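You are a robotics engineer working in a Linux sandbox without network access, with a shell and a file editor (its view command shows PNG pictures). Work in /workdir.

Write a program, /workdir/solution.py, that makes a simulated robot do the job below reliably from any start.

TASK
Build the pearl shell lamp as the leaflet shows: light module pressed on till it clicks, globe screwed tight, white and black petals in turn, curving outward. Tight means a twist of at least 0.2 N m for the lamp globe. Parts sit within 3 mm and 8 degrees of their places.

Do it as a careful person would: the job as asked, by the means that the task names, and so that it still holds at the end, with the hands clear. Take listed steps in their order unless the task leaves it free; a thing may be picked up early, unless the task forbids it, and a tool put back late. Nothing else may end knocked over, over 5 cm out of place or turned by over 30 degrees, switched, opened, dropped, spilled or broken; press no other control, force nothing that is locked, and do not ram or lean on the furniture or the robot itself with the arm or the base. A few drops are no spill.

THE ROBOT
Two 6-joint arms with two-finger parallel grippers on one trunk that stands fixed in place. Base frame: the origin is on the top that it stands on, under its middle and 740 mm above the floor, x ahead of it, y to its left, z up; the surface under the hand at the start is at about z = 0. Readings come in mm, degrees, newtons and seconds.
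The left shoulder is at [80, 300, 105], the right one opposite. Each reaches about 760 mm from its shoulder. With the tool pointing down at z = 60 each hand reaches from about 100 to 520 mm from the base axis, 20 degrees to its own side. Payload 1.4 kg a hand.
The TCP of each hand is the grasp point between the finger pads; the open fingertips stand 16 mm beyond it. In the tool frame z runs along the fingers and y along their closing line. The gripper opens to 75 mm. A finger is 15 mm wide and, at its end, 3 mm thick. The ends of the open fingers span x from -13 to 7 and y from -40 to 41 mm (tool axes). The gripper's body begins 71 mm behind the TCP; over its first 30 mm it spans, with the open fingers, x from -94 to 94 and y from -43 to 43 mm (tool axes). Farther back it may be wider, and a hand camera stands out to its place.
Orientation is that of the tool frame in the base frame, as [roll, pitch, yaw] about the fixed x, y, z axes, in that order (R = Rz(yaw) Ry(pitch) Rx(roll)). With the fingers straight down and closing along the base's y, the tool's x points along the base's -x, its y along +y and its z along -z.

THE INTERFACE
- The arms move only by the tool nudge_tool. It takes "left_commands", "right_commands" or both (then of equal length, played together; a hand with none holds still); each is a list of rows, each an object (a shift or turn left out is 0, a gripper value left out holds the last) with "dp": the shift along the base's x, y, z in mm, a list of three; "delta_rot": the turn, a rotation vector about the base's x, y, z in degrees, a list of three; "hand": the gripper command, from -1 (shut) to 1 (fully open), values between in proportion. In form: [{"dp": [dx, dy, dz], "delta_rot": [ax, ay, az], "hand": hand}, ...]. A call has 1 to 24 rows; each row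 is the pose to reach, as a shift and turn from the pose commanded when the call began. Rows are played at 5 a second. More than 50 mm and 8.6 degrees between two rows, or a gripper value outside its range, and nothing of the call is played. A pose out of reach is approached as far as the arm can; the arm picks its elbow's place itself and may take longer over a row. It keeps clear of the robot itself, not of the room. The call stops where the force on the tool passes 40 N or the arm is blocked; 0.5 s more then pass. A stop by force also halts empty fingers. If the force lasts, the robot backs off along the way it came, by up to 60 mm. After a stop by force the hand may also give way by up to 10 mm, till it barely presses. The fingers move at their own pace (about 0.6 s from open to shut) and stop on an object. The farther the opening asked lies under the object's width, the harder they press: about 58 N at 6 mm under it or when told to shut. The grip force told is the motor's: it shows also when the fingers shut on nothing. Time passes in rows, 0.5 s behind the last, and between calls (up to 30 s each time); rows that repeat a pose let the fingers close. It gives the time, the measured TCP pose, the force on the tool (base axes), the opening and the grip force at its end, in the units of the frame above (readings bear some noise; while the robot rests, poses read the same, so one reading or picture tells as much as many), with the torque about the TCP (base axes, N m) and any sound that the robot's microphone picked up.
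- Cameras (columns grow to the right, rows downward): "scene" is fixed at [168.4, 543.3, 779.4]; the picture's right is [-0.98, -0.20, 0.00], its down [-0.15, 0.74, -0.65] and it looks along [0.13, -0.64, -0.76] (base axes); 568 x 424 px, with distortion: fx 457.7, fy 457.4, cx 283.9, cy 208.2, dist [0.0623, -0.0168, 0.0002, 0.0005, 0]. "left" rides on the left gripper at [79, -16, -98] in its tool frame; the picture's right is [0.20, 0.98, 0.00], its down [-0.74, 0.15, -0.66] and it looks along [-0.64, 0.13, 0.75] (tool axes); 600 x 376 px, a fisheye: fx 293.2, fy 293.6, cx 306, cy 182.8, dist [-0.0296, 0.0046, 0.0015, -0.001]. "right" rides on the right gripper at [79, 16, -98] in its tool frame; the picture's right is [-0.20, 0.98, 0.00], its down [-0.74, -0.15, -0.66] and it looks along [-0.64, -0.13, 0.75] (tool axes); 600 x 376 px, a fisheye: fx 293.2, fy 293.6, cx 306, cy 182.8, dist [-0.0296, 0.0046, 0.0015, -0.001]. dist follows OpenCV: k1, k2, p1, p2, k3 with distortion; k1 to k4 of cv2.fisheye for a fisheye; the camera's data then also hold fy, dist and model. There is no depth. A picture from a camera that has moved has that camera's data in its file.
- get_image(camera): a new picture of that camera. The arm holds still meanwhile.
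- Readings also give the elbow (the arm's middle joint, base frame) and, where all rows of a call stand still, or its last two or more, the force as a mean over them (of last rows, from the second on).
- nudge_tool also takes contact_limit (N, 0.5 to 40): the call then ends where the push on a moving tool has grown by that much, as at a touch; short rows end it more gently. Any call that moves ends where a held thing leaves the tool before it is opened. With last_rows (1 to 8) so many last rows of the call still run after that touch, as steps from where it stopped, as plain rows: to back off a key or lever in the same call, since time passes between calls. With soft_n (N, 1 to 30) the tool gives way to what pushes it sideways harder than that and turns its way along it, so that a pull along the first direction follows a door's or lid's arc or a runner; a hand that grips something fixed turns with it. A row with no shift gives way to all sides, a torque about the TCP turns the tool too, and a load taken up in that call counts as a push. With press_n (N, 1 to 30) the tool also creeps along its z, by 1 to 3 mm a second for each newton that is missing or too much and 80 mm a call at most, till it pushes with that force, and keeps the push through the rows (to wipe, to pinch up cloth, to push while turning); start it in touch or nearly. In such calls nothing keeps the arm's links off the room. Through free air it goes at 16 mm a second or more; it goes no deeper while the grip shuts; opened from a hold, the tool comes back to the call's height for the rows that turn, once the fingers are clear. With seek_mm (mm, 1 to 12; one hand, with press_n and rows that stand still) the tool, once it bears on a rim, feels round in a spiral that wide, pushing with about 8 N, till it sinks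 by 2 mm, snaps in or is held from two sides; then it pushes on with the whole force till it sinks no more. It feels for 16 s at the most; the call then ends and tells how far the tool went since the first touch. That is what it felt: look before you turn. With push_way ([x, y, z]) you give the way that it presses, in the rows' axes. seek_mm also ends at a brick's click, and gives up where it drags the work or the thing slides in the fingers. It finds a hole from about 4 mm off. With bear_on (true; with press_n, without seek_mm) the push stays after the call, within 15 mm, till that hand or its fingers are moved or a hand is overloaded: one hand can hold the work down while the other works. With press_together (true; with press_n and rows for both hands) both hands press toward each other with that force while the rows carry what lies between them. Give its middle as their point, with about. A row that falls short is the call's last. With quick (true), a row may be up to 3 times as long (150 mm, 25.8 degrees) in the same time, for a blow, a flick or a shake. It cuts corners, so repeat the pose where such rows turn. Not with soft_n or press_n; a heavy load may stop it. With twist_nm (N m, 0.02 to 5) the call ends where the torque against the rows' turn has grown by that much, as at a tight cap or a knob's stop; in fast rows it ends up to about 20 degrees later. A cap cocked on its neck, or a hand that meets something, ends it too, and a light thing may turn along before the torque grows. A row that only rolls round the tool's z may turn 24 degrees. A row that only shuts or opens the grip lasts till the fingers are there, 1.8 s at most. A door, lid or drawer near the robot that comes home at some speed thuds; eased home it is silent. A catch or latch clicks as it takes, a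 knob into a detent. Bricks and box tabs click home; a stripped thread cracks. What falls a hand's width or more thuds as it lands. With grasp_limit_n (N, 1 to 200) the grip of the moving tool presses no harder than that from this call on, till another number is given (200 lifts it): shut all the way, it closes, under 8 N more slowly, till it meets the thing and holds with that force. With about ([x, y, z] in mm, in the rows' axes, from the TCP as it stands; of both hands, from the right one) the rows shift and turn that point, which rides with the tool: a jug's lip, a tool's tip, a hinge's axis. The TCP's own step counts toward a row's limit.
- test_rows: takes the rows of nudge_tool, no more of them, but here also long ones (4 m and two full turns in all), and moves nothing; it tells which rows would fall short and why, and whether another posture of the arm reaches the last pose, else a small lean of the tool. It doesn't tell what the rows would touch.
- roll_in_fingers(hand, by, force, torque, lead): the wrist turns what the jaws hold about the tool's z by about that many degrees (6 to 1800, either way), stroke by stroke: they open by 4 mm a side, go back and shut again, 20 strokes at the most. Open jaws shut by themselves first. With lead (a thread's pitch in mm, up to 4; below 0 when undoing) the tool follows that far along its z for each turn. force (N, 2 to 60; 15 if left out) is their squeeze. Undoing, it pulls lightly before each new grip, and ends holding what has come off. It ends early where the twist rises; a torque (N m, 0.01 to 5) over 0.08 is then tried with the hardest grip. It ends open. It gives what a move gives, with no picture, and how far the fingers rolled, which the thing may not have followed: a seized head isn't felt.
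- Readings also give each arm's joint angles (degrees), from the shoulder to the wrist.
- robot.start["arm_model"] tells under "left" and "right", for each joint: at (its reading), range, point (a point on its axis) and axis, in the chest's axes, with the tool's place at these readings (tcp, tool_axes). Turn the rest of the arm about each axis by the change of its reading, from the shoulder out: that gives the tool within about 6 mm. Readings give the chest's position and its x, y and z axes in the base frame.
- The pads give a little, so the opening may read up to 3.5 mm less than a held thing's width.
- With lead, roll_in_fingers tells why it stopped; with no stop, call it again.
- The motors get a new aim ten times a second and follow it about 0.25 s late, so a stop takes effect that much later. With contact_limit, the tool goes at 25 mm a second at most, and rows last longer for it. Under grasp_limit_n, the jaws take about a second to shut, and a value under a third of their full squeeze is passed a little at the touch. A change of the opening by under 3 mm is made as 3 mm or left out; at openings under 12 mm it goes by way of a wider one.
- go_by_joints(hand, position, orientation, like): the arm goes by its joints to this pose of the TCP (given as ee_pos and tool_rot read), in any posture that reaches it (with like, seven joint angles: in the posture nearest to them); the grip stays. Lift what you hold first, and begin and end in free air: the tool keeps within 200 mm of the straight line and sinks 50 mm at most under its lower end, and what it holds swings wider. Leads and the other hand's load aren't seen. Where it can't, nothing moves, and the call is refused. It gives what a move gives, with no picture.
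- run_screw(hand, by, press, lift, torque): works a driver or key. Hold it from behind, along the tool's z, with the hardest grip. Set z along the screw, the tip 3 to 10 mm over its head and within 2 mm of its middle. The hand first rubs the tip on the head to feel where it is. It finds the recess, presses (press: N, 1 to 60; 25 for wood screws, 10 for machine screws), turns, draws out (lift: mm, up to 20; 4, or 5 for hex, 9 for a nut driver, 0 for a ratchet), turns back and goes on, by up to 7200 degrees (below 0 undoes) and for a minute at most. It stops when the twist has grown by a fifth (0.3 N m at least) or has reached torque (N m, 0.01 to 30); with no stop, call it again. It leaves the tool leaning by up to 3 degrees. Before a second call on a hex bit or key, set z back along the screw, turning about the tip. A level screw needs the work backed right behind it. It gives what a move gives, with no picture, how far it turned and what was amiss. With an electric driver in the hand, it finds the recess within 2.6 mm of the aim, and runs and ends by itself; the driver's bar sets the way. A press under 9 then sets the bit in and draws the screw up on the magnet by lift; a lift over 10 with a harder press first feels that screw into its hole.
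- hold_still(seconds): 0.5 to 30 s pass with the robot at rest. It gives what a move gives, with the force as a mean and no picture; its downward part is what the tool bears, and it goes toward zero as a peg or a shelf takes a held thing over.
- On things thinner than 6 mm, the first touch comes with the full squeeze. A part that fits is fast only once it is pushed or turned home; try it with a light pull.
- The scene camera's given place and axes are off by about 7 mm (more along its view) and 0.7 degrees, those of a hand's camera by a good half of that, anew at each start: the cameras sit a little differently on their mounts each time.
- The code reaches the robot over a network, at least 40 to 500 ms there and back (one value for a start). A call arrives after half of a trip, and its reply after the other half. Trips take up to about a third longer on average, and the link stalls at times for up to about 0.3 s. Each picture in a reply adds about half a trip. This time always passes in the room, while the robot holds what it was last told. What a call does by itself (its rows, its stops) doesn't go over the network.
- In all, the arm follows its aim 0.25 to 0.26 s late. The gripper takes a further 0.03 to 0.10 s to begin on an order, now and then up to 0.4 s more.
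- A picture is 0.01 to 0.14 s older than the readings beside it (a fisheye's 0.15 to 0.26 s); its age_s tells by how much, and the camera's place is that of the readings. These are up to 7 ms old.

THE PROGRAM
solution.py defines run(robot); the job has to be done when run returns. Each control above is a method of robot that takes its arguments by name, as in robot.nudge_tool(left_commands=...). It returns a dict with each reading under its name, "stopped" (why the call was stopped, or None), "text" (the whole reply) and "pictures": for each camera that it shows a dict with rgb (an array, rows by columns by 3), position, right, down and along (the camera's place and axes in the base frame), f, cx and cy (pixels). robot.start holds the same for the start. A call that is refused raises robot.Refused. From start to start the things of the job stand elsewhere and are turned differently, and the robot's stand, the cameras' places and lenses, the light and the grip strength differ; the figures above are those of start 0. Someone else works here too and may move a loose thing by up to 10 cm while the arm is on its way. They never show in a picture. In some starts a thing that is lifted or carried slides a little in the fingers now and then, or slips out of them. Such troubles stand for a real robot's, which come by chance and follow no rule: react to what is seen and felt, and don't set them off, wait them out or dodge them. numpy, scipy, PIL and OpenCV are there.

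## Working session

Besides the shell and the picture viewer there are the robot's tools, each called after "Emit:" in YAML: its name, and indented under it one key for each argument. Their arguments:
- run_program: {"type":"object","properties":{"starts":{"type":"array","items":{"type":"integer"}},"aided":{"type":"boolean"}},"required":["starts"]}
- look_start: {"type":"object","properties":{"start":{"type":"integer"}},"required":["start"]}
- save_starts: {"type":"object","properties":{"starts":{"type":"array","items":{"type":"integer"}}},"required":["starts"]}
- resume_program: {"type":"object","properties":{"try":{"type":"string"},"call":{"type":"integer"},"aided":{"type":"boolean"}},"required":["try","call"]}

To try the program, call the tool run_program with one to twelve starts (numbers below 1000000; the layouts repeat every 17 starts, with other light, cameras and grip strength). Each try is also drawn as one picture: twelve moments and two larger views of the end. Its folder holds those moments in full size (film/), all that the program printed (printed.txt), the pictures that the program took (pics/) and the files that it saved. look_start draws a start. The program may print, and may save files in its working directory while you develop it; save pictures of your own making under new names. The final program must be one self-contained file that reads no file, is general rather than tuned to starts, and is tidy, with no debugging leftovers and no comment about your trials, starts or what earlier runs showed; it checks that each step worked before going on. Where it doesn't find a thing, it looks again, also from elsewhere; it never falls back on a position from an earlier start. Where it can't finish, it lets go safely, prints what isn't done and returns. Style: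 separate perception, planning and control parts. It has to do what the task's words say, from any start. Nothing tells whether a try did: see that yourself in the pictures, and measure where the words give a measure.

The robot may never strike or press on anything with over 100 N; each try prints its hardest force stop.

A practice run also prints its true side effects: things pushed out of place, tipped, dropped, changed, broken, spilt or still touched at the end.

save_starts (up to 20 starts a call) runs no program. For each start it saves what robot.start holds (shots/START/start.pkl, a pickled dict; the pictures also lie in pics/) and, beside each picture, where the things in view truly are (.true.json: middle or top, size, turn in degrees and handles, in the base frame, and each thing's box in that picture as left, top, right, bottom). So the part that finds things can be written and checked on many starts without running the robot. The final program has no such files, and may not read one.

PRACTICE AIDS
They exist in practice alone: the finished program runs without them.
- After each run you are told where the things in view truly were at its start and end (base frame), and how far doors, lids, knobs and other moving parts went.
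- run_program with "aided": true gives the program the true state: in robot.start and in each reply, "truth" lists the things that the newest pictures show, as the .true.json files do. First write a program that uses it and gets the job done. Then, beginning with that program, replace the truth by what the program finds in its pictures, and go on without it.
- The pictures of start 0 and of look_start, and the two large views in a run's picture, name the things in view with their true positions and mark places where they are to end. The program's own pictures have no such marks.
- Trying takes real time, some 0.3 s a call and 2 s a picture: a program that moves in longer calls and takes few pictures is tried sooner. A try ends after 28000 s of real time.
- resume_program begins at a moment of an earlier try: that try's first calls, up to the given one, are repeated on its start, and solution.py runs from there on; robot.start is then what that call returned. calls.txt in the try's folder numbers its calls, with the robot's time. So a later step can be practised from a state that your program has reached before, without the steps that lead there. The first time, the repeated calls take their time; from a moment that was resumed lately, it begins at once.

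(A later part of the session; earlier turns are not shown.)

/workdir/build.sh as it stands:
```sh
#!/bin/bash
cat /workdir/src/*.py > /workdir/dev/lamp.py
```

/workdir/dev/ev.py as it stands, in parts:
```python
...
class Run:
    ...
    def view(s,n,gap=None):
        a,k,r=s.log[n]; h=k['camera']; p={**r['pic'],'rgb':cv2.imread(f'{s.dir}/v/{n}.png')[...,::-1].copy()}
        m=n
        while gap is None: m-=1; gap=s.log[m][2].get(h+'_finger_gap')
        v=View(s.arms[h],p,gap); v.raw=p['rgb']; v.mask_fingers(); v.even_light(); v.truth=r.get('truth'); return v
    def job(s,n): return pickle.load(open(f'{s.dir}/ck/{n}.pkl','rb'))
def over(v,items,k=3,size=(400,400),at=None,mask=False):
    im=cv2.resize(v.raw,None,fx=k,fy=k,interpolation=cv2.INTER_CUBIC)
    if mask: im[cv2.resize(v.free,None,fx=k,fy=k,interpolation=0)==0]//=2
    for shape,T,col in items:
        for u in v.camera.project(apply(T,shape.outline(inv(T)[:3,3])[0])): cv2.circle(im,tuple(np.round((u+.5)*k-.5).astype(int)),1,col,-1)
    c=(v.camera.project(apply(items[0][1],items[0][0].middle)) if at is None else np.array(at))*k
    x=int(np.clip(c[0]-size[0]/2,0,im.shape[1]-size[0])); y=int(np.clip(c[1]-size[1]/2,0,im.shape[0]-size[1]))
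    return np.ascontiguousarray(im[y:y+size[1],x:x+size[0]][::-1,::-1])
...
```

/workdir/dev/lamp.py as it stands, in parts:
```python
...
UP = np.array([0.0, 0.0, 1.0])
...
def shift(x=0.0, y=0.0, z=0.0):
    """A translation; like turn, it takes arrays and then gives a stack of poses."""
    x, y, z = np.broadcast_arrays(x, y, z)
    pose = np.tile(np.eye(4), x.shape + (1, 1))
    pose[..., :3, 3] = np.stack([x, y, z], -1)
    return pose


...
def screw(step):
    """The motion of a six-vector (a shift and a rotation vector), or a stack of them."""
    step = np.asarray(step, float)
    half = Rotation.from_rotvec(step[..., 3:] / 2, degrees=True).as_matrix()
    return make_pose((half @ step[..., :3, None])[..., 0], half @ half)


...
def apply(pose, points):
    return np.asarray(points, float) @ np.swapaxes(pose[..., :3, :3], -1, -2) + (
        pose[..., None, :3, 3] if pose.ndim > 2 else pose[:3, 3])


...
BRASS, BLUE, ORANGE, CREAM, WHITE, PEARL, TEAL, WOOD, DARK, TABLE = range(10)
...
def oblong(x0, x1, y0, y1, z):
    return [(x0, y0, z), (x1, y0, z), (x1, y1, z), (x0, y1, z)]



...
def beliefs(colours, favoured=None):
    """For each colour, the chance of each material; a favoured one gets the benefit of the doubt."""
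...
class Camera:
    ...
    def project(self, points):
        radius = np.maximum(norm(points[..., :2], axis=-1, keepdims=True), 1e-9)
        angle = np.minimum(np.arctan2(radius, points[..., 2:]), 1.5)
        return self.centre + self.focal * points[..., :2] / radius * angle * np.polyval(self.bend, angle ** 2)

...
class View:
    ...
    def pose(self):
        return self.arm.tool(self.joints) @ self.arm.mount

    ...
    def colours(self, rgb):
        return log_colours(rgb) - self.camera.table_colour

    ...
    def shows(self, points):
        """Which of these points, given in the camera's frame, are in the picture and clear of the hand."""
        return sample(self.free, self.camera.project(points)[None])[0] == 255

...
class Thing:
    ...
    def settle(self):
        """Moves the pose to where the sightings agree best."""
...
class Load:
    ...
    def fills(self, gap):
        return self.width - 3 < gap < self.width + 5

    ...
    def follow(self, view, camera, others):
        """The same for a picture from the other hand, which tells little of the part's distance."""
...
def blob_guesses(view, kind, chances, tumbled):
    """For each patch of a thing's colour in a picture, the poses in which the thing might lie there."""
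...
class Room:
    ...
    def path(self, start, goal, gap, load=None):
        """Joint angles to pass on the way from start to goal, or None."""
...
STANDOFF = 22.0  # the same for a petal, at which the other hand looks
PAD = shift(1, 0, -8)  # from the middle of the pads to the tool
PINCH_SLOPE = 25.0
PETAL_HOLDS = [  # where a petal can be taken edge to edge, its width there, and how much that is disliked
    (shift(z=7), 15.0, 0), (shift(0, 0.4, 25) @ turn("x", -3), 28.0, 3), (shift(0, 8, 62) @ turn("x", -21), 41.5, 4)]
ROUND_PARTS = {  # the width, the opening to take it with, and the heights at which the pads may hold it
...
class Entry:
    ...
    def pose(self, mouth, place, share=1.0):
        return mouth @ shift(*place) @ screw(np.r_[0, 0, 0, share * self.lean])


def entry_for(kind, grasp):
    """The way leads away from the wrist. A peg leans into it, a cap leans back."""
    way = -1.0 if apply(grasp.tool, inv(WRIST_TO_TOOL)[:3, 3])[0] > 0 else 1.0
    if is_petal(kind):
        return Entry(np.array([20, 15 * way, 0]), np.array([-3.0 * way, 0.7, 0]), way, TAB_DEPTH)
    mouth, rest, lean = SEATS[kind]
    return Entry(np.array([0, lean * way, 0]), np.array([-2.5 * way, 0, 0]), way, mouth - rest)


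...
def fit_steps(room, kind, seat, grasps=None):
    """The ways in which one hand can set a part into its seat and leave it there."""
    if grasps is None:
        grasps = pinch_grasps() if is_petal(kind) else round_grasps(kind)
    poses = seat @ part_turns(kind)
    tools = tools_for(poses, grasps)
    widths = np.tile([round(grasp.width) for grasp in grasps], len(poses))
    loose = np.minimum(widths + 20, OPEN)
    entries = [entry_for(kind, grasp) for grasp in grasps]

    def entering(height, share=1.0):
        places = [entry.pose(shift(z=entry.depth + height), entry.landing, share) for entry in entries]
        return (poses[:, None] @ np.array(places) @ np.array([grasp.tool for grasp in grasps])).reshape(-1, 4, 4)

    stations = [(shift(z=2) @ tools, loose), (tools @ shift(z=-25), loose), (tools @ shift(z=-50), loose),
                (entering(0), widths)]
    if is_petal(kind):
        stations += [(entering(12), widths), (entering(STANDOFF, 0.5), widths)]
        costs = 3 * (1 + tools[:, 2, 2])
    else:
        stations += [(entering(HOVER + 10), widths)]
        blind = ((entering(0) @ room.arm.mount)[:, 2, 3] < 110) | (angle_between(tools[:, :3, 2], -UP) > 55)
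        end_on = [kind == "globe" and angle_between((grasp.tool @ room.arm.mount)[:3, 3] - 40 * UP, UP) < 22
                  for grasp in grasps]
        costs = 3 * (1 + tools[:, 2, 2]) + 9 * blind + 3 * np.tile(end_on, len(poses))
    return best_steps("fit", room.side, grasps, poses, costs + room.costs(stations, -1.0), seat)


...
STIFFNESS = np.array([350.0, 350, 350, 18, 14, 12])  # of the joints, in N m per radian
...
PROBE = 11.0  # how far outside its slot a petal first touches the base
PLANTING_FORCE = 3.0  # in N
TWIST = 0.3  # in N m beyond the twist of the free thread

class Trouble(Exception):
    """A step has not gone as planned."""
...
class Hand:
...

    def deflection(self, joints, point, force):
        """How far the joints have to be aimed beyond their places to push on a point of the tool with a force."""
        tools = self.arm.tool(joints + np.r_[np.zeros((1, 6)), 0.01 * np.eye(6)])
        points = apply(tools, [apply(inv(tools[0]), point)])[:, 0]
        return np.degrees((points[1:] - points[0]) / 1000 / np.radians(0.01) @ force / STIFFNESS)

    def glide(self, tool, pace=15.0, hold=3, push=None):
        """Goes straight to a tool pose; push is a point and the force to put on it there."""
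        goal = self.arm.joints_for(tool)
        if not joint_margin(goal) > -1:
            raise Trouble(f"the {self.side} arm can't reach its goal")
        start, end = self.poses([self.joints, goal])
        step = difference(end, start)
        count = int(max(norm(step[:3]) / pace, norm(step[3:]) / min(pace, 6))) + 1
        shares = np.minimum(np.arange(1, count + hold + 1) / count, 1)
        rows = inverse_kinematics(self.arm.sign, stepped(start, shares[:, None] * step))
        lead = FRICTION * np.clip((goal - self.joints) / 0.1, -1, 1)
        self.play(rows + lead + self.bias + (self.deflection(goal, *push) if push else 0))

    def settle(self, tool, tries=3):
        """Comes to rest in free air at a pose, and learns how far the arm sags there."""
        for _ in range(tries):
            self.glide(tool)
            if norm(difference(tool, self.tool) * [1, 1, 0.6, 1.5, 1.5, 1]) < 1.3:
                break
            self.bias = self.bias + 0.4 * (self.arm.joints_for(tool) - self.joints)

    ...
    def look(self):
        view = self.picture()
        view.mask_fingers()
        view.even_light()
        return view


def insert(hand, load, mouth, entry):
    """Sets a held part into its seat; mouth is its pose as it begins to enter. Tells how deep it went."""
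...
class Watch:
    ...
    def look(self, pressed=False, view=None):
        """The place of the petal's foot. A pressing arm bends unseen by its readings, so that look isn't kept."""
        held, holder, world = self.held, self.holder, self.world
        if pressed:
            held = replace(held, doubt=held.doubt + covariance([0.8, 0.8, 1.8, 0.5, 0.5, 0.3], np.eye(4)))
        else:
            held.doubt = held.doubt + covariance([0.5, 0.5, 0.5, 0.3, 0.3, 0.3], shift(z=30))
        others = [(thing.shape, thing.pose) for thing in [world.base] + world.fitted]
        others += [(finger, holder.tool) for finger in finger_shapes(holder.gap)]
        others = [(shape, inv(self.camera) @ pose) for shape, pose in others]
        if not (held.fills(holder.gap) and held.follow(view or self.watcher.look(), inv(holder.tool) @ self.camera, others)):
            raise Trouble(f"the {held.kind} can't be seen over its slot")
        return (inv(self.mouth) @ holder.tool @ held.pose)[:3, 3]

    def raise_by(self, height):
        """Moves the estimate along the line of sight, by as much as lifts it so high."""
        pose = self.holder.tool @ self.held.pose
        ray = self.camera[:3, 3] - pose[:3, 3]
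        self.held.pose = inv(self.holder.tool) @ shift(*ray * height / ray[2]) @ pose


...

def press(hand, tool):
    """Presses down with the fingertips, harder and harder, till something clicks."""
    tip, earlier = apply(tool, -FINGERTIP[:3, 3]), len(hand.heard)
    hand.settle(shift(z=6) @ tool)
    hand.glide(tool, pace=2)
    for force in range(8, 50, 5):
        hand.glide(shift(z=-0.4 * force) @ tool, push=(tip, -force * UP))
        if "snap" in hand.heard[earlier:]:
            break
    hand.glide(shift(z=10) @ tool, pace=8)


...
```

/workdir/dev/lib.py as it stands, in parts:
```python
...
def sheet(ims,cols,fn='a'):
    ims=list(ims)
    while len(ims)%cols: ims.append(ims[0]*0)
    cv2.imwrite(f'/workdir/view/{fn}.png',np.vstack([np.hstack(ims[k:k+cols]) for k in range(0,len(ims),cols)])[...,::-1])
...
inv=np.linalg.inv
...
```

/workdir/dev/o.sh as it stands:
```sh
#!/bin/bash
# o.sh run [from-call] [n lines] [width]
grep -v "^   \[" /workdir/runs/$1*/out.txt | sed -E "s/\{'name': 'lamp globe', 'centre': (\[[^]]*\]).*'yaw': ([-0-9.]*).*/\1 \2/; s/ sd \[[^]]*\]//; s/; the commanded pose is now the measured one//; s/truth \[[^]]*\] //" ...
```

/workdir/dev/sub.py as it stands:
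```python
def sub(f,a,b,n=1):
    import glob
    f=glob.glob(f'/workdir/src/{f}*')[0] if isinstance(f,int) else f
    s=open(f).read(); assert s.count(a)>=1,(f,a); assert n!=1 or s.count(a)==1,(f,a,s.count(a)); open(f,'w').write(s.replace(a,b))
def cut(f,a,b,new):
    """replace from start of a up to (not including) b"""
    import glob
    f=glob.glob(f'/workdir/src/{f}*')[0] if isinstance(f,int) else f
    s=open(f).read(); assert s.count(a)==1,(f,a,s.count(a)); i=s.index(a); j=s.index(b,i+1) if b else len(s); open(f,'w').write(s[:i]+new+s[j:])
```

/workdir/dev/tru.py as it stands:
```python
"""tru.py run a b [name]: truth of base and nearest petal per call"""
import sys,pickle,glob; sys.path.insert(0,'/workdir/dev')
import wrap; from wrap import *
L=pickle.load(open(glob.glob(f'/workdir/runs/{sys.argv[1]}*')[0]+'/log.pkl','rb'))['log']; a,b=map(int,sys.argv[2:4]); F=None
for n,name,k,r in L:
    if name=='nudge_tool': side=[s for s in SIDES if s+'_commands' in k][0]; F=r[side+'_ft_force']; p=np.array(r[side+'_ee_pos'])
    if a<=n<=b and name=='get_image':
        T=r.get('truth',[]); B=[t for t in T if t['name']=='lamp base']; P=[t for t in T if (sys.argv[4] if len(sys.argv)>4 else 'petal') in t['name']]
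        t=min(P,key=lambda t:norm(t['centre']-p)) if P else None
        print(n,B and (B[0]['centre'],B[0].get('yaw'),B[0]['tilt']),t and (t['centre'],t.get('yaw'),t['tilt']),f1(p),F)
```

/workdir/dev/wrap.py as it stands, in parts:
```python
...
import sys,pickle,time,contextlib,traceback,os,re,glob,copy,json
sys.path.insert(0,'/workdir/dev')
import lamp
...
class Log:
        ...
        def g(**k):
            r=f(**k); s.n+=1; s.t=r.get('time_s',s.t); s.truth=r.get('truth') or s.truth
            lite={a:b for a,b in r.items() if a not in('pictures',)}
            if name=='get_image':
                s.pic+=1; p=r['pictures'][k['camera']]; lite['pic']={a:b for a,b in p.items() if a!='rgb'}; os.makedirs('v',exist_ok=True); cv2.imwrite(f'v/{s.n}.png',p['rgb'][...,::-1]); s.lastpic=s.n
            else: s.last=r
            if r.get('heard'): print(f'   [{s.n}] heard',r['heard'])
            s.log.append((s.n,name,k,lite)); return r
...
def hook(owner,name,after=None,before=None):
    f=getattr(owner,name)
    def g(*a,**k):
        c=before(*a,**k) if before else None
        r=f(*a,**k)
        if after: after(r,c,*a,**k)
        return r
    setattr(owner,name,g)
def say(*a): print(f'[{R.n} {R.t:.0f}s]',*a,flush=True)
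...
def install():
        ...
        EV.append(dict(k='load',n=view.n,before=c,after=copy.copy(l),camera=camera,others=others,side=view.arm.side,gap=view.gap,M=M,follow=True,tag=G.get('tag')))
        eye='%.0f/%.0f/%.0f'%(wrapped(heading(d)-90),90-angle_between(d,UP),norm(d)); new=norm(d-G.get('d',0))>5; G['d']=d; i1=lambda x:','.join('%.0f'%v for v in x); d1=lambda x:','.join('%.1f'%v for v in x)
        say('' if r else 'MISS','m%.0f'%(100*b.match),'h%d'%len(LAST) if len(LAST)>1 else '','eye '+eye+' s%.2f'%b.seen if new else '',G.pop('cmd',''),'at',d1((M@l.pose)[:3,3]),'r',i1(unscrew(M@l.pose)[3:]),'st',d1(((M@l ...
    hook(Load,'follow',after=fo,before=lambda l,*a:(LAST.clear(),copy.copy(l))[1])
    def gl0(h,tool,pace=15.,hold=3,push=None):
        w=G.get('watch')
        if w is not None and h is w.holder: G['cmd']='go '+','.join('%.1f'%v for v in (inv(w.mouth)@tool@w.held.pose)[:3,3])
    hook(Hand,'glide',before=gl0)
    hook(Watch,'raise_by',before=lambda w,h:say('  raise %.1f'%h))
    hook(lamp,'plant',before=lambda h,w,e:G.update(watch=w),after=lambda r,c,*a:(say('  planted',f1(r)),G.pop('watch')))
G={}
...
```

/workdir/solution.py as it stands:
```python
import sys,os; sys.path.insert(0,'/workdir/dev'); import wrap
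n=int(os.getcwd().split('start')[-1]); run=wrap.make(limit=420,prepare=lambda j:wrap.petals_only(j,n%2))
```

```bash
cd /workdir; cat > /tmp/e3.py <<'EOF'
import sys; sys.path.insert(0,'/workdir/dev')
from sub import *
cut(40,'    def deflection(self, joints','    def glide(','''    def levers(self, joints, point):
        """For each joint, how it moves a point of the tool, in metres per radian."""
        tools = self.arm.tool(joints + np.r_[np.zeros((1, 6)), 0.01 * np.eye(6)])
        points = apply(tools, [apply(inv(tools[0]), point)])[:, 0]
        return (points[1:] - points[0]) / 1000 / np.radians(0.01)

    def deflection(self, joints, point, force):
        """How far the joints have to be aimed beyond their places to push on a point of the tool with a force."""
        return np.degrees(self.levers(joints, point) @ force / STIFFNESS)

    def give(self, point):
        """By how many millimetres a newton lifts this point of the tool."""
        return 1000 * np.sum(self.levers(self.joints, point)[:, 2] ** 2 / STIFFNESS)

''')
cut(40,'    def raise_by(self','def press(hand','''    def touched(self, miss):
        """Takes in that the foot was seen so much too low when it touched the base's top."""
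        held = self.held
        up = np.r_[(self.holder.tool @ held.pose)[2, :3], 0, 0, 0]
        gain = held.doubt @ up / (up @ held.doubt @ up + 1.5 ** 2)
        held.pose, self.mouth = held.pose @ screw(gain * miss), shift(z=(up @ gain - 1) * miss) @ self.mouth


def plant(hand, watch, entry):
    """Feels a held petal into its slot, with a look after each move. Tells how deep it went.

    The tab's lowest corner first touches the base's top, which shows how far off it is seen. It is then set down
    till it sinks into the slot, hops along that to its end, and is pushed home upright.
    """
    mirror, give = np.array([entry.way, 1, 1]), hand.give(watch.mouth[:3, 3])
    top = -apply(entry.pose(np.eye(4), np.zeros(3)), oblong(-7.5, 7.5, -2, 2, 0))[:, 2].min()

    def tool(place, share):
        return entry.pose(watch.mouth, mirror * place, share) @ inv(watch.held.pose)

    def hover(place):
        for _ in range(2):
            hand.settle(tool(place, 1), tries=1)
            if norm(mirror * watch.look() - place) < 2.5:
                break

    def push(place, share, force):
        hand.glide(tool(place - force * give * UP, share), 2.5)
        return mirror * watch.look(pressed=True)

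    x, y, _ = mirror * entry.landing
    hover([x, PROBE, top + 4])
    for low in (top - 3.5, top - 7.5, top - 11.5):
        place = push([x, PROBE, low], 1, 2)
        if place[2] > low + 1:
            break
    hand.glide(shift(z=6) @ hand.tool, 4, hold=0)
    watch.touched(np.clip(0.9 * (top - place[2]), -4, 4))
    aims = y + np.linspace(-3, 3, 31)
    chances = np.exp(-((aims - y) / 2.1) ** 2)
    for back in (0, 0, 1.5, 0, 2.5):
        aim = aims[chances.argmax()]
        hover([x - back, aim + 0.5, top + 4])
        place = push([x - back, aim, top - 3.5], 1, 2)
        if place[2] < top - 1.6:
            break
        chances *= np.prod([1 - 0.7 * np.exp(-((aims - tried) / 0.7) ** 2) for tried in (aim, place[1])], 0)
    else:
        return 0.0
    sideways = np.array([0.35, 0.87, 0])
    place, lift = push(place + [1, -0.5, -2], sideways, 1.5), -0.3 - 0.6 * give
    for _ in range(6):
        if place[2] < -3.2 or place[0] > 3 or place[2] > 1.2 and place[0] > 0 or lift > 1.5:
            break
        hop = place + [np.clip(4 - place[0], 2.5, 4.5), 0, 0]
        hand.glide(tool(hop + lift * UP, sideways), 6, hold=1)
        before, place = place, push(hop - 1.5 * UP, sideways, 1.5)
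        lift += 0.8 * (place[0] < before[0] + 1.2)
    stalls = 0
    for _ in range(7):
        goal = np.maximum(place * [0.6, 0.6, 1] + [2 * (place[2] > -5), 0, -5], -entry.depth - 1)
        before, place = place, push(goal, 0, 2 + 2 * stalls)
        stalls += place[2] > before[2] - 0.7
        if place[2] > -1.5 or place[2] < 2.5 - entry.depth or stalls > (place[2] < -5):
            break
    return -place[2]


''')
sub(40,'PLANTING_FORCE = 3.0  # in N\n','')
sub(35,'np.array([-3.0 * way, 0.7, 0])','np.array([-3.7 * way, 0.8, 0])')
sub('/workdir/dev/wrap.py',"hook(Watch,'raise_by',before=lambda w,h:say('  raise %.1f'%h))","hook(Watch,'touched',before=lambda w,h:w.mouth[2,3],after=lambda r,c,w,h:(G.update(mouth=w.mouth),say('  raise %.1f of %.1f'%(h+w.mouth[2,3]-c,h))))")
EOF
python3 /tmp/e3.py && ./build.sh; grep -n "can't reach\|robot's body\|other arm\|left the tool\|missed\|can't be seen" runs/054*/out.txt | cut -c1-170
```

```text
runs/054_start175/out.txt:46:Trying again: the right arm stopped: out of reach, approached as far as the arm can: row 2 (row 2: the arm would meet the other arm.
runs/054_start178/out.txt:82:Trying again: the left hand has missed the white petal.
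runs/054_start179/out.txt:133:Trying again: the right arm stopped: out of reach, approached as far as the arm can: row 1 (row 1: the arm would meet the other arm.
runs/054_start180/out.txt:29:Trying again: the left arm can't reach its goal.
runs/054_start180/out.txt:83:Trying again: the right arm stopped: out of reach, approached as far as the arm can: row 4 (row 4: the arm would meet the robot's body.
runs/054_start180/out.txt:88:Trying again: the right arm stopped: out of reach, approached as far as the arm can: row 4 (row 4: the arm would meet the robot's body.
runs/054_start182/out.txt:28:Trying again: the white petal can't be seen over its slot.
runs/054_start184/out.txt:27:Trying again: the left arm can't reach its goal.
runs/054_start184/out.txt:43:Trying again: the left arm can't reach its goal.
runs/054_start184/out.txt:73:Trying again: the left arm can't reach its goal.
runs/054_start195/out.txt:77:Trying again: the right arm stopped: stopped in row 7 (right hand): the held thing left the tool; the commanded pose is now the measured one.
```

```bash
cd /workdir; p(){ sed -n "$2p" runs/054_start$1/out.txt | sed -E "s/ sd \[[^]]*\]//; s/truth \[[^]]*\] //" | cut -c1-190; echo; }; p 180 22,31; p 180 78,93; p 182 16,34; p 184 17,44; p 178 76,90; p 195 70,86
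```

```text
[97 196s]  m62 h8  go -3.0,1.2,6.6 at -3.0,-1.0,7.3 r 20,15,0 st 0.1,-1.1,0.2 Fz -5 
[99 199s]  m62 h8  go -3.0,0.7,-0.4 at -5.7,-2.3,3.0 r 20,16,-0 st -0.0,-1.0,1.8 Fz 4 
[101 201s]  m61 h8  go -3.0,2.2,6.6 at -3.4,-0.6,5.7 r 20,15,0 st 0.5,-1.3,-0.4 Fz -3 
[103 204s]  m66 h8  go -3.0,2.2,6.6 at -3.3,2.3,8.2 r 21,15,-0 st -0.3,-0.1,0.7 Fz -3 
[105 206s]  m63 h8  go -3.0,1.7,-0.4 at -7.7,0.7,1.0 r 20,16,-0 st -0.2,0.0,0.6 Fz 5 
[107 210s]  m62 h8  go -6.7,0.2,-1.0 at -7.0,0.8,1.0 r 7,13,0 st -0.0,0.4,1.2 Fz 0 
[110 214s]  m57 h8  go -2.5,0.8,-1.0 at -2.6,0.2,0.1 r 6,13,0 st 0.2,2.0,1.0 Fz 8 
Trying again: the left arm can't reach its goal.
[111 215s] FITP left cost 4.5 [ 387.3 -187.6 25.9] az 16 down 62.2
[116 227s]   lamp True slots 5 seen 0.49 m 0.94 tilt 0 err [-0.6 -0.6 -0. ] dtilt 0.6

[228 414s]   planted 12.4
[232 420s]   lamp True slots 3 seen 0.75 m 0.93 tilt 0 err [ 1.6 -1.1 2.6] dtilt 0.9
[232 420s]   fitted white petal [-1.7 -0.6 3. -2.6 3. -0.7] seen 0.84 m 0.66 tilt 4 err [2.1 0.4 1. ] dtilt -3.9
[232 420s] PICK white petal right cost 28.4 w 15.0 open 25.0 gc 6.8 at [ 126.4 -188.4 11.8] down 29.6
[241 438s]   take tilt 108 err [-0.4 -0.2 2.8] dtilt 1.4
Trying again: the right arm stopped: out of reach, approached as far as the arm can: row 4 (row 4: the arm would meet the robot's body.
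[242 440s] search white petal [ 126.4 -188.4 11.8]
[255 468s]   found [ 127.5 -186.9 14. ] ev 2.79 tilt 108 err [1.5 1.9 3.7] dtilt 2.5
[255 468s] PICK white petal right cost 30.0 w 41.5 open 60.5 gc 6.3 at [ 127.5 -186.9 14. ] down 14.5
[261 484s]   take tilt 108 err [ 0. -1. 4.] dtilt 0.9
Trying again: the right arm stopped: out of reach, approached as far as the arm can: row 4 (row 4: the arm would meet the robot's body.
[262 486s] search white petal [ 127.5 -186.9 14. ]
[275 513s]   found [ 127.2 -187.2 14.2] ev 2.78 tilt 108 err [1.2 1.7 3.8] dtilt 2.4
[275 513s] PICK white petal left cost 30.5 w 41.5 open 60.5 gc 6.0 at [ 127.2 -187.2 14.2] down 29.4
[282 526s]   take tilt 108 err [-0.2 0.8 6.7] dtilt 2.8
[285 534s]   gap 41.0 slip [-3.1 -0. 6.7 -0. -0.9 -0. ]

[83 158s]  m79  eye -57/29/180 s0.75  at 2.9,-0.8,8.9 r 19,-15,-0 st -2.8,1.9,-1.8 Fz -2 err [ 0.8 -3.3 0.9] dtilt 0.7
[85 159s]  m71   go 3.0,11.0,6.6 at 2.4,11.6,5.6 r 20,-15,-1 st -0.3,0.6,-0.5 Fz 0 
[87 161s]  m73   go 3.0,11.0,-0.4 at 0.7,12.7,2.9 r 21,-14,-1 st -0.5,0.1,0.4 Fz 12 
[88 162s]   raise -0.3
[90 163s]  m84   go 3.0,1.2,6.6 at 1.5,5.1,5.2 r 20,-15,-1 st -0.1,0.2,-0.2 Fz -3 
[92 165s]  m84   go 3.0,1.2,6.6 at 3.4,0.8,6.8 r 20,-15,-0 st -0.2,-0.1,0.2 Fz -4 
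[94 167s]  m65 h8  go 3.0,0.7,-0.4 at 1.3,0.4,-0.5 r 21,-14,0 st -0.2,-0.1,0.3 Fz 3 
[96 170s]  m56 h8  go 0.3,-0.1,-2.5 at 1.5,0.4,-0.5 r 7,-13,0 st -0.4,-0.0,0.6 Fz 7 
[99 172s]  m65 h8  go -3.0,0.4,-2.5 at -1.8,0.1,-2.6 r 7,-13,-0 st -0.4,0.1,0.4 Fz 2 
[102 175s]  m57 h8  go -4.3,0.1,-4.6 at -1.9,-0.1,-4.2 r 7,-13,0 st 0.1,0.1,-0.2 Fz 2 
[104 179s]  m29 h8  go -1.1,-0.0,-9.2 at 0.1,0.7,-11.4 r 1,-0,-0 st 0.1,0.4,-0.6 Fz -2 
[106 180s] MISS m25 h8  go 0.1,0.4,-15.0 at -0.8,0.0,-13.4 r 0,0,-0 st 0.0,0.0,0.0 Fz 7 
Trying again: the white petal can't be seen over its slot.
[108 184s] FITP right cost 2.9 [301.3 -38.1 26. ] az -159 down 23.8
[115 200s]   lamp True slots 2 seen 0.36 m 0.98 tilt 0 err [ 0.5 -3. 2.6] dtilt 0.3
[119 207s]  m83  eye -120/25/203 s0.73 go 2.6,1.0,20.0 at 2.5,4.3,19.6 r 11,-7,2 st 0.1,1.9,-2.2 Fz 1 err [ 1.4 -4.3 0.9] dtilt 0.2
[121 209s]  m87   go 2.3,-0.8,9.9 at 5.2,-3.0,12.2 r 19,-15,-0 st 3.0,-4.3,2.4 Fz -2 
[125 218s]   lamp True slots 4 seen 0.76 m 0.78 tilt 0 err [ 1.5 -1.1 -0.3] dtilt 0.2
[125 218s]  m81  eye -39/37/245 s0.77  at 2.1,-0.9,10.2 r 19,-15,-0 st -3.0,2.2,-2.0 Fz -1 err [ 0.9 -2.9 1.2] dtilt 0.3

[86 185s]  m53 h8  go -3.0,11.0,6.6 at -3.0,6.3,5.2 r 19,15,-1 st 0.9,-0.8,-0.1 Fz -2 
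[88 187s]  m60 h8  go -3.0,11.0,6.6 at -2.7,12.7,8.0 r 21,15,-0 st 0.1,0.1,0.2 Fz 0 
[90 190s]  m53 h8  go -3.0,11.0,-0.4 at -4.7,11.6,3.5 r 20,14,-1 st 0.3,0.4,1.2 Fz 6 
[91 192s]   raise -0.8
[93 193s]  m50 h8  go -3.0,1.2,6.6 at -7.0,4.0,4.5 r 20,15,-1 st -3.4,0.6,0.3 Fz 0 
[95 196s]  m58 h8  go -3.0,1.2,6.6 at -3.2,2.4,6.1 r 20,14,-1 st 0.8,0.4,-0.1 Fz -3 
[97 198s]  m47 h8  go -3.0,0.7,-0.4 at -4.8,2.1,2.2 r 20,15,0 st 0.4,0.2,0.8 Fz 1 
[99 200s]  m59 h8  go -3.0,0.2,6.6 at -5.9,-0.2,3.5 r 20,15,-0 st -0.3,0.2,-0.5 Fz 2 
[101 202s]  m67 h8  go -3.0,0.2,6.6 at -1.3,1.4,9.9 r 21,14,-0 st 0.5,0.4,0.2 Fz -3 
[103 205s]  m67 h8  go -3.0,-0.3,-0.4 at -4.4,0.2,0.3 r 20,15,0 st 0.3,-0.3,0.2 Fz -0 
Trying again: the left arm can't reach its goal.
[104 207s] FITP left cost 9.3 [ 433.8 -158. 25.8] az 22 down 60.7
[110 223s]   lamp True slots 2 seen 0.22 m 0.97 tilt 0 err [-1.8 -1.8 -1.8] dtilt 1.2
[114 232s]  m69 h8 eye -122/24/255 s0.87 go -5.6,-2.5,22.1 at -9.4,-5.3,19.9 r 9,11,2 st -5.3,-5.9,-1.8 Fz 2 err [ 1.4 2.9 -0.6] dtilt 0.8
[117 237s]  m52 h8  go 0.1,2.9,12.2 at -6.6,1.8,7.9 r 20,17,-0 st -1.4,1.5,-0.1 Fz -3 
[121 246s]   lamp True slots 5 seen 0.77 m 0.89 tilt 0 err [-0.6 0.5 0. ] dtilt 1.3
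[121 246s]  m56 h8 eye 130/27/290 s0.71  at -3.3,0.1,9.7 r 20,16,-0 st 3.3,-1.7,1.9 Fz -1 err [ 0.4 -0.1 0.3] dtilt 0.3
[123 248s]  m59 h8  go -3.0,11.0,6.6 at -3.9,9.1,4.6 r 20,15,-1 st 1.0,-0.5,0.3 Fz 1 
[125 250s]  m50 h8  go -3.0,11.0,6.6 at -3.4,10.9,5.2 r 20,15,-1 st 0.8,-0.3,0.3 Fz 2 
[127 253s]  m48 h8  go -3.0,11.0,-0.4 at -3.9,10.3,4.0 r 20,15,-0 st 0.7,-0.1,2.4 Fz 10 
[128 255s]   raise -1.2
[130 256s]  m52 h8  go -3.0,1.2,6.6 at -5.3,2.7,4.1 r 20,15,-0 st -0.9,1.2,0.3 Fz 3 
[132 258s]  m57 h8  go -3.0,1.2,6.6 at -3.8,3.0,4.0 r 20,15,-0 st -0.5,0.5,-0.2 Fz -2 
[134 261s]  m56 h8  go -3.0,0.7,-0.4 at -5.3,1.3,0.5 r 20,15,-0 st 0.2,0.4,1.2 Fz 3 
[136 264s]  m64 h8  go -4.3,0.8,-1.5 at -5.3,2.4,-0.3 r 8,13,0 st 1.0,-0.5,1.2 Fz 5 
[139 268s]  m60 h8  go -0.8,2.4,-2.3 at -0.2,3.1,1.1 r 7,13,-0 st -0.3,0.4,0.6 Fz 6 
Trying again: the left arm can't reach its goal.
[140 270s] FITP left cost 6.0 [ 433.8 -158. 25.8] az 22 down 62.6

[226 370s]  m78   go -0.6,-0.2,-15.0 at -0.7,-0.9,-13.0 r 0,0,0 st 1.8,-0.7,1.1 Fz 5 
[226 370s]   planted 13.
[230 376s]   lamp True slots 3 seen 0.54 m 0.85 tilt 0 err [ 0. -0.7 1.7] dtilt 0.8
[230 376s]   fitted white petal [ 0. -0.1 1. -1.8 -0.5 1.6] seen 0.85 m 0.71 tilt 4 err [ 1.9 -2.6 1. ] dtilt -4.0
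[230 376s] PICK white petal left cost 18.4 w 15.0 open 34.0 gc 2.4 at [363.4 472.1 9.7] down 38.7
[238 392s]   take tilt 70 err [16.8 6.2 -2.3] dtilt -3.5
Trying again: the left hand has missed the white petal.
[243 402s] search white petal [363.4 472.1 9.7]
[252 412s]   found [355.1 468.5 11. ] ev 2.97 tilt 70 err [ 3.9 0.5 -4.6] dtilt -3.5
[252 412s] PICK white petal left cost 19.2 w 15.0 open 34.0 gc 2.4 at [355.1 468.5 11. ] down 38.6
[256 421s] PICK white petal left cost 16.3 w 15.0 open 34.0 gc 2.0 at [364.6 471.1 14.7] down 26.7
[261 426s]   take tilt 70 err [ 8.5 0.1 -1.4] dtilt -2.6
[264 433s]   gap 16.9 slip [-0.5 2.5 0.3 12. -0.2 0. ]
[266 436s]   load own True 8 seen 0.19 q 0.51 step [-0.1 0.3 0.7 6.9 0. 0.2] tilt 67 err [ 5.7 -1.7 3.1] dtilt -5.6
[266 436s] LAY left cost 22.3 [165.7 27.5 2.5]

[192 258s]  m96   go 0.6,-1.0,-15.0 at 1.0,-1.6,-10.7 r -1,0,-0 st -0.0,-0.9,1.9 Fz 8 
[192 258s]   planted 10.7
[196 264s]   lamp True slots 3 seen 0.70 m 0.75 tilt 0 err [0.2 0.5 1.2] dtilt 0.6
[196 264s]   fitted black petal [ 0.8 -1.9 0.2 -2.2 -0.4 -0.9] seen 0.69 m 0.93 tilt 4 err [2.8 1.4 0.9] dtilt -4.0
[196 264s] PICK black petal right cost 8.2 w 15.0 open 34.0 gc 0.0 at [478.1 -92.9 9.7] down 19.
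[204 277s]   take tilt 108 err [-1.3 0.7 -1.5] dtilt -0.8
[207 283s]   gap 15.6 slip [-0.8 -0. -0.8 0. -0.2 -0. ]
Trying again: the right arm stopped: stopped in row 7 (right hand): the held thing left the tool; the commanded pose is now the measured one.
[210 288s] search black petal [509.8 -61.9 61.5]
[219 301s]   found [492.6 -77.2 10.5] ev 2.87 tilt 108 err [-1.2 -0.1 0.1] dtilt 0.6
[219 301s] PICK black petal right cost 11.1 w 15.0 open 34.0 gc 1.4 at [492.6 -77.2 10.5] down 20.9
[224 311s]   take tilt 108 err [ 0.6 -1.3 -1.7] dtilt -1.0
[227 317s]   gap 15.6 slip [-0.4 2.4 -0.6 12. -0.2 0. ]
[229 319s]   load own True 1 seen 0.61 q 0.81 step [-0.7 -0.1 3.3 -2.4 0.4 -7.8] tilt 105 err [ 0.5 -0.1 -2.7] dtilt 0.3
[229 319s] PASS cost 6.5 [369. -69.4 131.1]
[232 324s]   load own True 1 seen 0.60 q 0.84 step [ 0.6 -0. 0.2 -0.5 -0.8 -1.5] tilt 73 err [2.3 0.3 1.8] dtilt -0.4
[238 336s]   take tilt 73 err [1.7 0.5 1.2] dtilt -0.5
```

```bash
cd /workdir; cat > /tmp/e4.py <<'EOF'
import sys; sys.path.insert(0,'/workdir/dev')
from sub import *
sub(40,'''        if not (held.fills(holder.gap) and held.follow(view or self.watcher.look(), inv(holder.tool) @ self.camera, others)):
            raise Trouble(f"the {held.kind} can't be seen over its slot")
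''','''        seen = held.follow(view or self.watcher.look(), inv(holder.tool) @ self.camera, others)
        if not (held.fills(holder.gap) and (seen or pressed)):
            raise Trouble(f"the {held.kind} can't be seen over its slot")
''')
sub(40,'''    sideways = np.array([0.35, 0.87, 0])
''','')
sub(40,'sideways','SIDE_LEAN',n=9)
sub(35,'''PINCH_SLOPE = 25.0
''','''PINCH_SLOPE = 25.0
SIDE_LEAN = np.array([0.35, 0.87, 0])  # the share of its lean that a petal keeps while it hops along its slot
''')
sub(35,'''    def entering(height, share=1.0):
        places = [entry.pose(shift(z=entry.depth + height), entry.landing, share) for entry in entries]
''','''    def entering(height, share=1.0, along=1.0):
        places = [entry.pose(shift(z=entry.depth + height), along * entry.landing, share) for entry in entries]
''')
sub(35,'''stations += [(entering(12), widths), (entering(STANDOFF, 0.5), widths)]''','''stations += [(entering(12), widths), (entering(STANDOFF, 0.5), widths), (entering(0, SIDE_LEAN, -1), widths)]''')
EOF
python3 /tmp/e4.py; grep -n SIDE_LEAN src/*.py | cut -c1-150; ./build.sh; dev/o.sh 052_start166 75 14 200; dev/o.sh 052_start167 66 14 200
```

```text
src/35_routes.py:10:SIDE_LEAN = np.array([0.35, 0.87, 0])  # the share of its lean that a petal keeps while it hops along its slot
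src/35_routes.py:164:        stations += [(entering(12), widths), (entering(STANDOFF, 0.5), widths), (entering(0, SIDE_LEAN, -1), widths)]
src/40_control.py:241:    place, lift = push(place + [1, -0.5, -2], SIDE_LEAN, 1.5), -0.3 - 0.6 * give
src/40_control.py:246:        hand.glide(tool(hop + lift * UP, SIDE_LEAN), 6, hold=1)
src/40_control.py:247:        before, place = place, push(hop - 1.5 * UP, SIDE_LEAN, 1.5)
[79 131s]   insert 22.9 [-3.3 -0.4 8.4] [-2.6 -0.1 -0.3] [-2.7 0. -1.9] [-1.4 0.1 -4.2] [-0.7 0.1 -7. ] [ -1.5 0.8 -11.3] [ -1.5 0.9 -16.6] [ -1.8 0.9 -22.9] [2.2, -1.3, 1.2]
[83 136s]   lamp True slots 4 seen 0.68 m 0.83 tilt 0 err [-0.8 -0.3 -1.9] dtilt 1.2
[83 136s]   fitted battery [ 0.4 0.6 0.3 -0.1 0.5 -0. ] seen 0.66 m 0.54 tilt 0 err [-1.8 -2.2 0. ] dtilt 0.0
[83 136s] PICK module left cost 3.4 w 35.5 open 54 gc 0.0 at [ 200.7 -142.5 12. ] down 0.
[89 144s]   take tilt 0 err [2.5 0.3 0.3] dtilt 0.7
[92 151s]   gap 35.8 slip [-0.7 -0. 1.4 -0. -0. -0. ]
[94 153s]   load own True 1 seen 0.56 q 1.00 step [-0.6 0. 1. -0. 0.6 -0. ] tilt 0 err [ 2.3 -1. 0.7] dtilt 0.9
[99 159s] DROP module [ 201.6 -140.6 83.5] ([202.0, -141.0, 72.0], 19)
Trying again: dropped.
[101 162s] search module [ 201.6 -140.6 83.5]
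Trying again: the module is nowhere to be seen.
[1333 1977s] stopped by harness
[1333 1977s] END cpu 69
[68 113s]   insert 23.7 [ 2.3 -0.3 7.6] [ 2.3 -1.4 -0. ] [ 2.5 -1.7 -1.9] [ 2.2 -2.3 -2.4] [ 1.5 -2.8 -2.2] [ 0.9 -2.9 -2.2] [-3.7 -1.1 -3.5] [-3.8 0.4 -6.9] [ -3.8 0.3 -10.8] [ -3.5 1.1 -15.2] [ -3.5
[72 118s]   lamp True slots 5 seen 0.70 m 0.88 tilt 0 err [-1.1 -0.8 -1.8] dtilt 0.9
[72 118s]   fitted battery [ 1.1 -0.4 0.1 -0.3 -1.5 -0. ] seen 0.66 m 0.91 tilt 0 err [-1.8 -0.4 0. ] dtilt 0.0
[72 118s] PICK module right cost 3.1 w 35.5 open 54 gc 0.0 at [251. 45.4 12. ] down 0.
[78 128s]   take tilt 0 err [ 0.2 -2. 2.9] dtilt 0.4
[81 134s]   gap 35.4 slip [ 0.4 0. 0.7 0. -0.1 0. ]
[83 136s]   load own True 1 seen 0.59 q 1.00 step [ 0.5 -0.1 -0. 0.1 -0.1 0. ] tilt 0 err [-1.9 -1.3 3.1] dtilt 0.8
[88 143s] DROP module [248.5 43. 83.1] ([186.0, 107.0, 12.0], 180)
Trying again: dropped.
[90 146s] search module [248.5 43. 83.1]
Trying again: the module is nowhere to be seen.
[1365 1852s] stopped by harness
[1365 1852s] END cpu 77
```

```bash
cd /workdir/dev; export OMP_NUM_THREADS=1 OPENBLAS_NUM_THREADS=1; cat > md.py <<'EOF'
from ev import *
import lamp
tiles=[]
for run,ck,last in (('052_start166',101,135),('052_start167',90,125)):
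    R=Run(run); j=R.job(ck); W=j.world; k=0
    for n in range(ck,last):
        if R.log[n][0]!='get_image': continue
        v=R.view(n); T=[t for t in v.truth if t['name']=='light module']
        if not T: continue
        t=T[0]; c=np.array(t['centre'],float); u=v.camera.project(apply(inv(v.pose),c))
        if not v.shows(apply(inv(v.pose),c[None]))[0]: continue
        ch=beliefs(v.colours(v.rgb)); G=list(blob_guesses(v,'module',ch,True)); d=[f'{norm((g[1]-c)[:2]):.0f}' for g in G]
        print(run[-3:],n,t['centre'],t['tilt'],'dist %.0f'%norm(c-v.pose[:3,3]),'blobs',d)
        if k<4:
            im=over(v,[],4,(260,260),at=u); m=cv2.resize((np.stack([ch[...,WHITE],ch[...,BRASS],ch[...,PEARL]],-1)*255).astype(np.uint8),None,fx=4,fy=4,interpolation=0)
            v2=copy.copy(v); v2.raw=(np.stack([ch[...,WHITE],ch[...,BRASS],ch[...,PEARL]],-1)*255).astype(np.uint8); tiles+=[im,over(v2,[],4,(260,260),at=u)]; k+=1
lib.sheet(tiles,4)
EOF
sed -i '1a import copy' md.py; python3 md.py; sed -n 1,136p ../src/15_shapes.py | grep -n -i "module" 
```

```text
167 101 [186.0, 107.0, 12.0] 180 dist 228 blobs []
167 105 [186.0, 107.0, 12.0] 180 dist 247 blobs []
167 108 [186.0, 107.0, 12.0] 180 dist 192 blobs []
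167 112 [186.0, 107.0, 12.0] 180 dist 293 blobs ['233']
130:    "module": turned_shape([(14.5, 18), (14.5, 0), (18.5, 0), (18.5, 24)], [TABLE, TABLE, WHITE, TABLE, WHITE]),
```

View /workdir/view/a.png

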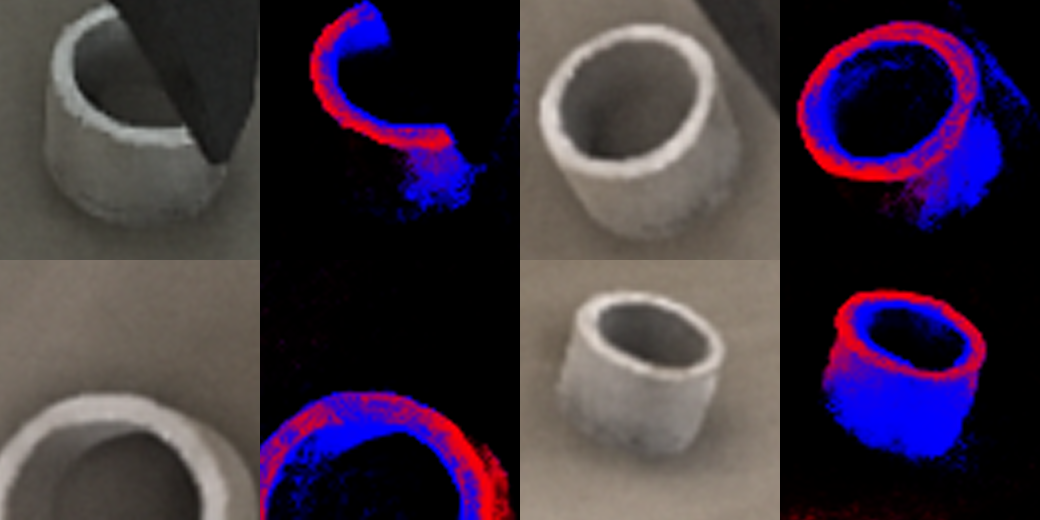

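```bash
cd /workdir; sed -n 1,136p src/15_shapes.py | sed -n '5,30p;88,136p'; python3 dev/tru.py 052_start166 99 140 module | head; grep -h "DROP" runs/05[01]*/out.txt
```

```text
class Shape:
    """A closed surface lofted through rings of points, with a material for each band."""

    def __init__(self, rings, materials, spacing=3.0):
        rings = np.asarray(rings, float)
        caps = [np.broadcast_to(ring.mean(0), ring.shape)[None] for ring in (rings[0], rings[-1])]
        grid = np.concatenate([caps[0], rings, caps[1]])
        a, b = grid[:-1], np.roll(grid[:-1], -1, 1)
        d, c = grid[1:], np.roll(grid[1:], -1, 1)
        bands, around = a.shape[:2]
        self.points = rings.reshape(-1, 3)
        self.middle = (self.points.min(0) + self.points.max(0)) / 2
        self.radius = norm(self.points - self.middle, axis=1).max()
        self.quads = np.stack([a, b, c, d], 2).reshape(-1, 4, 3)
        self.centres = self.quads.mean(1)
        self.normals = unit(np.cross(c - a, d - b)).reshape(-1, 3)
        self.materials = np.repeat(materials, around)
        face = np.arange(bands * around).reshape(bands, around)
        edges = [(a[1:-1], d[1:-1], face[1:-1], np.roll(face, 1, 1)[1:-1]), (a[1:], b[1:], face[1:], face[:-1])]
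        start, end, one, other = (np.concatenate([e[k].reshape((-1,) + e[k].shape[2:]) for e in edges])
                                  for k in range(4))
        counts = np.maximum(np.round(norm(end - start, axis=1) / spacing), 1).astype(int)
        edge = np.repeat(np.arange(len(counts)), counts)
        along = np.concatenate([(np.arange(n) + 0.5) / n for n in counts])[:, None]
        self.edge_points = start[edge] + along * (end - start)[edge]
        self.edge_steps = (end - start)[edge] / counts[edge, None]

def oblong(x0, x1, y0, y1, z):
    return [(x0, y0, z), (x1, y0, z), (x1, y1, z), (x0, y1, z)]



PETAL_SECTIONS = np.array([  # height above the tab's end, half width, offset toward the hollow side
    [16.2, 8.2, 0.1], [22.3, 11.0, 0.2], [28.3, 13.6, 0.4], [34.4, 15.9, 1.1], [40.4, 17.8, 2.1],
    [46.4, 19.2, 3.4], [52.6, 20.2, 5.0], [59.0, 20.8, 6.9], [65.3, 20.9, 9.3], [71.6, 20.3, 12.2],
    [77.9, 18.5, 15.4], [84.4, 15.7, 19.1], [90.3, 11.5, 23.3], [93.3, 8.7, 25.8], [95.7, 5.8, 27.6],
    [98.1, 1.6, 29.4]])
FINGER_SECTIONS = np.array([  # tool z; x of back and front; y of inner back, inner front, outer front, outer back
    [-65.0, -98.0, 6.5, 3.0, -1.0, 27.0, 14.0], [-40.0, -58.0, 6.2, 3.4, -0.8, 19.3, 10.0],
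    [-10.7, -29.0, 5.7, 0.9, 1.1, 7.7, 6.0], [4.7, -17.3, 5.8, 0.6, -0.2, 5.1, 4.0],
    [16.0, -5.4, 5.7, 0.3, 0.3, 3.0, 3.0]])


def petal_shape(material):
    """z runs from the end of the brass tab to the tip, y points to the hollow side."""
    def ring(z, half, y, edge, middle):
        return [(-half, y - edge, z), (0, y - middle, z), (half, y - edge, z),
                (half, y + edge, z), (0, y + middle, z), (-half, y + edge, z)]

    tab = [ring(z, 7.7, 0, 2.4, 2.4) for z in (0, 15.8)]
    blade = [ring(z, half, y, 0.3, min(1.7, half / 2)) for z, half, y in PETAL_SECTIONS]
    return Shape(tab + blade, [BRASS] * 2 + [material] * (len(blade) + 1))


def finger_shapes(gap):
    rings = np.array([[(back, a, z), (front, b, z), (front, c, z), (back, d, z)]
                      for z, back, front, a, b, c, d in FINGER_SECTIONS]) + [0, gap / 2, 0]
    return [Shape(r, [DARK] * 6) for r in (rings, rings[:, ::-1] * [1, -1, 1])]


BASE_TOP, SOCKET_TOP, SOCKET_WIDTH = 40.0, 62.0, 40.0
SLOT_RING, SLOT_AREA, TAB_DEPTH = 60.0, 81.6, 14.0
LIGHT_RING, LIGHT_HEIGHT = 9.9, 24.5
SHAPES = {
    "base": turned_shape([(85.8, 0), (85.8, 18), (79.4, 18), (79.4, 39.4), (27, 40), (27, 43.5), (20.6, 43.5),
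                          (20.6, 61)],
                         [DARK] * 3 + [ORANGE] * 2 + [BRASS] * 4, around=48, spacing=6.0),
    "battery": turned_shape([(13.9, z) for z in (0, 32.5, 36.5, 40)], [BLUE, BLUE, WHITE, BLUE, BLUE]),
    "module": turned_shape([(14.5, 18), (14.5, 0), (18.5, 0), (18.5, 24)], [TABLE, TABLE, WHITE, TABLE, WHITE]),
    "globe": turned_shape([(24.5, 0), (24.5, 14), (27.8, 20), (29.2, 26), (29.2, 54), (26, 62), (21.7, 70), (16, 75),
                           (1, 78)], [BRASS] * 2 + [CREAM] * 8),
    "white petal": petal_shape(PEARL),
    "black petal": petal_shape(TEAL),
    "rack": Shape([oblong(-110, 110, -20, 20, z) for z in (0, 18)], [WOOD] * 3, spacing=5.0),
}
99 [] None [ 194.3 -144.5 89.2] [-0.2, -4.9, 0.8]
106 [] None [ 188.4 -151.7 100.1] [0.2, -0.9, 1.8]
110 [] None [ 91.3 165.3 126.5] [2.1, 0.0, 0.9]
115 [] None [ 95.4 162.8 113.4] [1.5, 3.9, 2.1]
118 [] None [ 153.4 -130.6 92.8] [0.9, 1.3, 3.1]
123 [] None [ 224.4 -193. 79.6] [-1.6, 1.0, 0.7]
127 [] None [ 179.8 -118.1 103.6] [-2.9, 8.4, -3.5]
130 [] None [ 214.4 -101.4 98.2] [0.6, -5.7, 0.8]
135 [] None [ 146.1 -144.9 97.7] [1.3, -6.4, 1.2]
139 [] None [ 264.2 -502.7 198.1] [0.3, 1.4, 2.2]
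[72 121s] DROP battery [285.7 83. 109.4] ([384.0, 60.0, 20.0], 180)
[148 247s] DROP module [ 406.1 -171.7 109.2] ([366.0, -131.0, 12.0], 0)
[57 104s] DROP battery [272.9 308.7 169.6] ([268.0, 312.0, 14.0], 90)
[143 242s] DROP module [ 558.9 -114.5 167.9] ([673.0, -93.0, 12.0], 180)
[56 113s] DROP battery [ 150.9 -132. 87.1] ([165.0, -98.0, 14.0], 90)
[131 251s] DROP module [ 423.5 -250.2 230.4] ([671.0, -242.0, 18.0], 90)
[58 106s] DROP battery [ 199.9 -176.6 109.5] ([237.0, -143.0, 14.0], 90)
[136 242s] DROP module [133.1 57.7 109.6] ([156.0, -39.0, 12.0], 180)
[57 111s] DROP battery [287.2 529.6 107.9] ([304.0, 508.0, 14.0], 90)
[131 246s] DROP module [426.2 304.4 108.5] ([449.0, 402.0, 12.0], 180)
[57 98s] DROP battery [103.4 -39. 169.8] ([157.0, 87.0, 14.0], 90)
[145 255s] DROP module [ 464.9 -202.2 169. ] ([601.0, -155.0, 12.0], 180)
```

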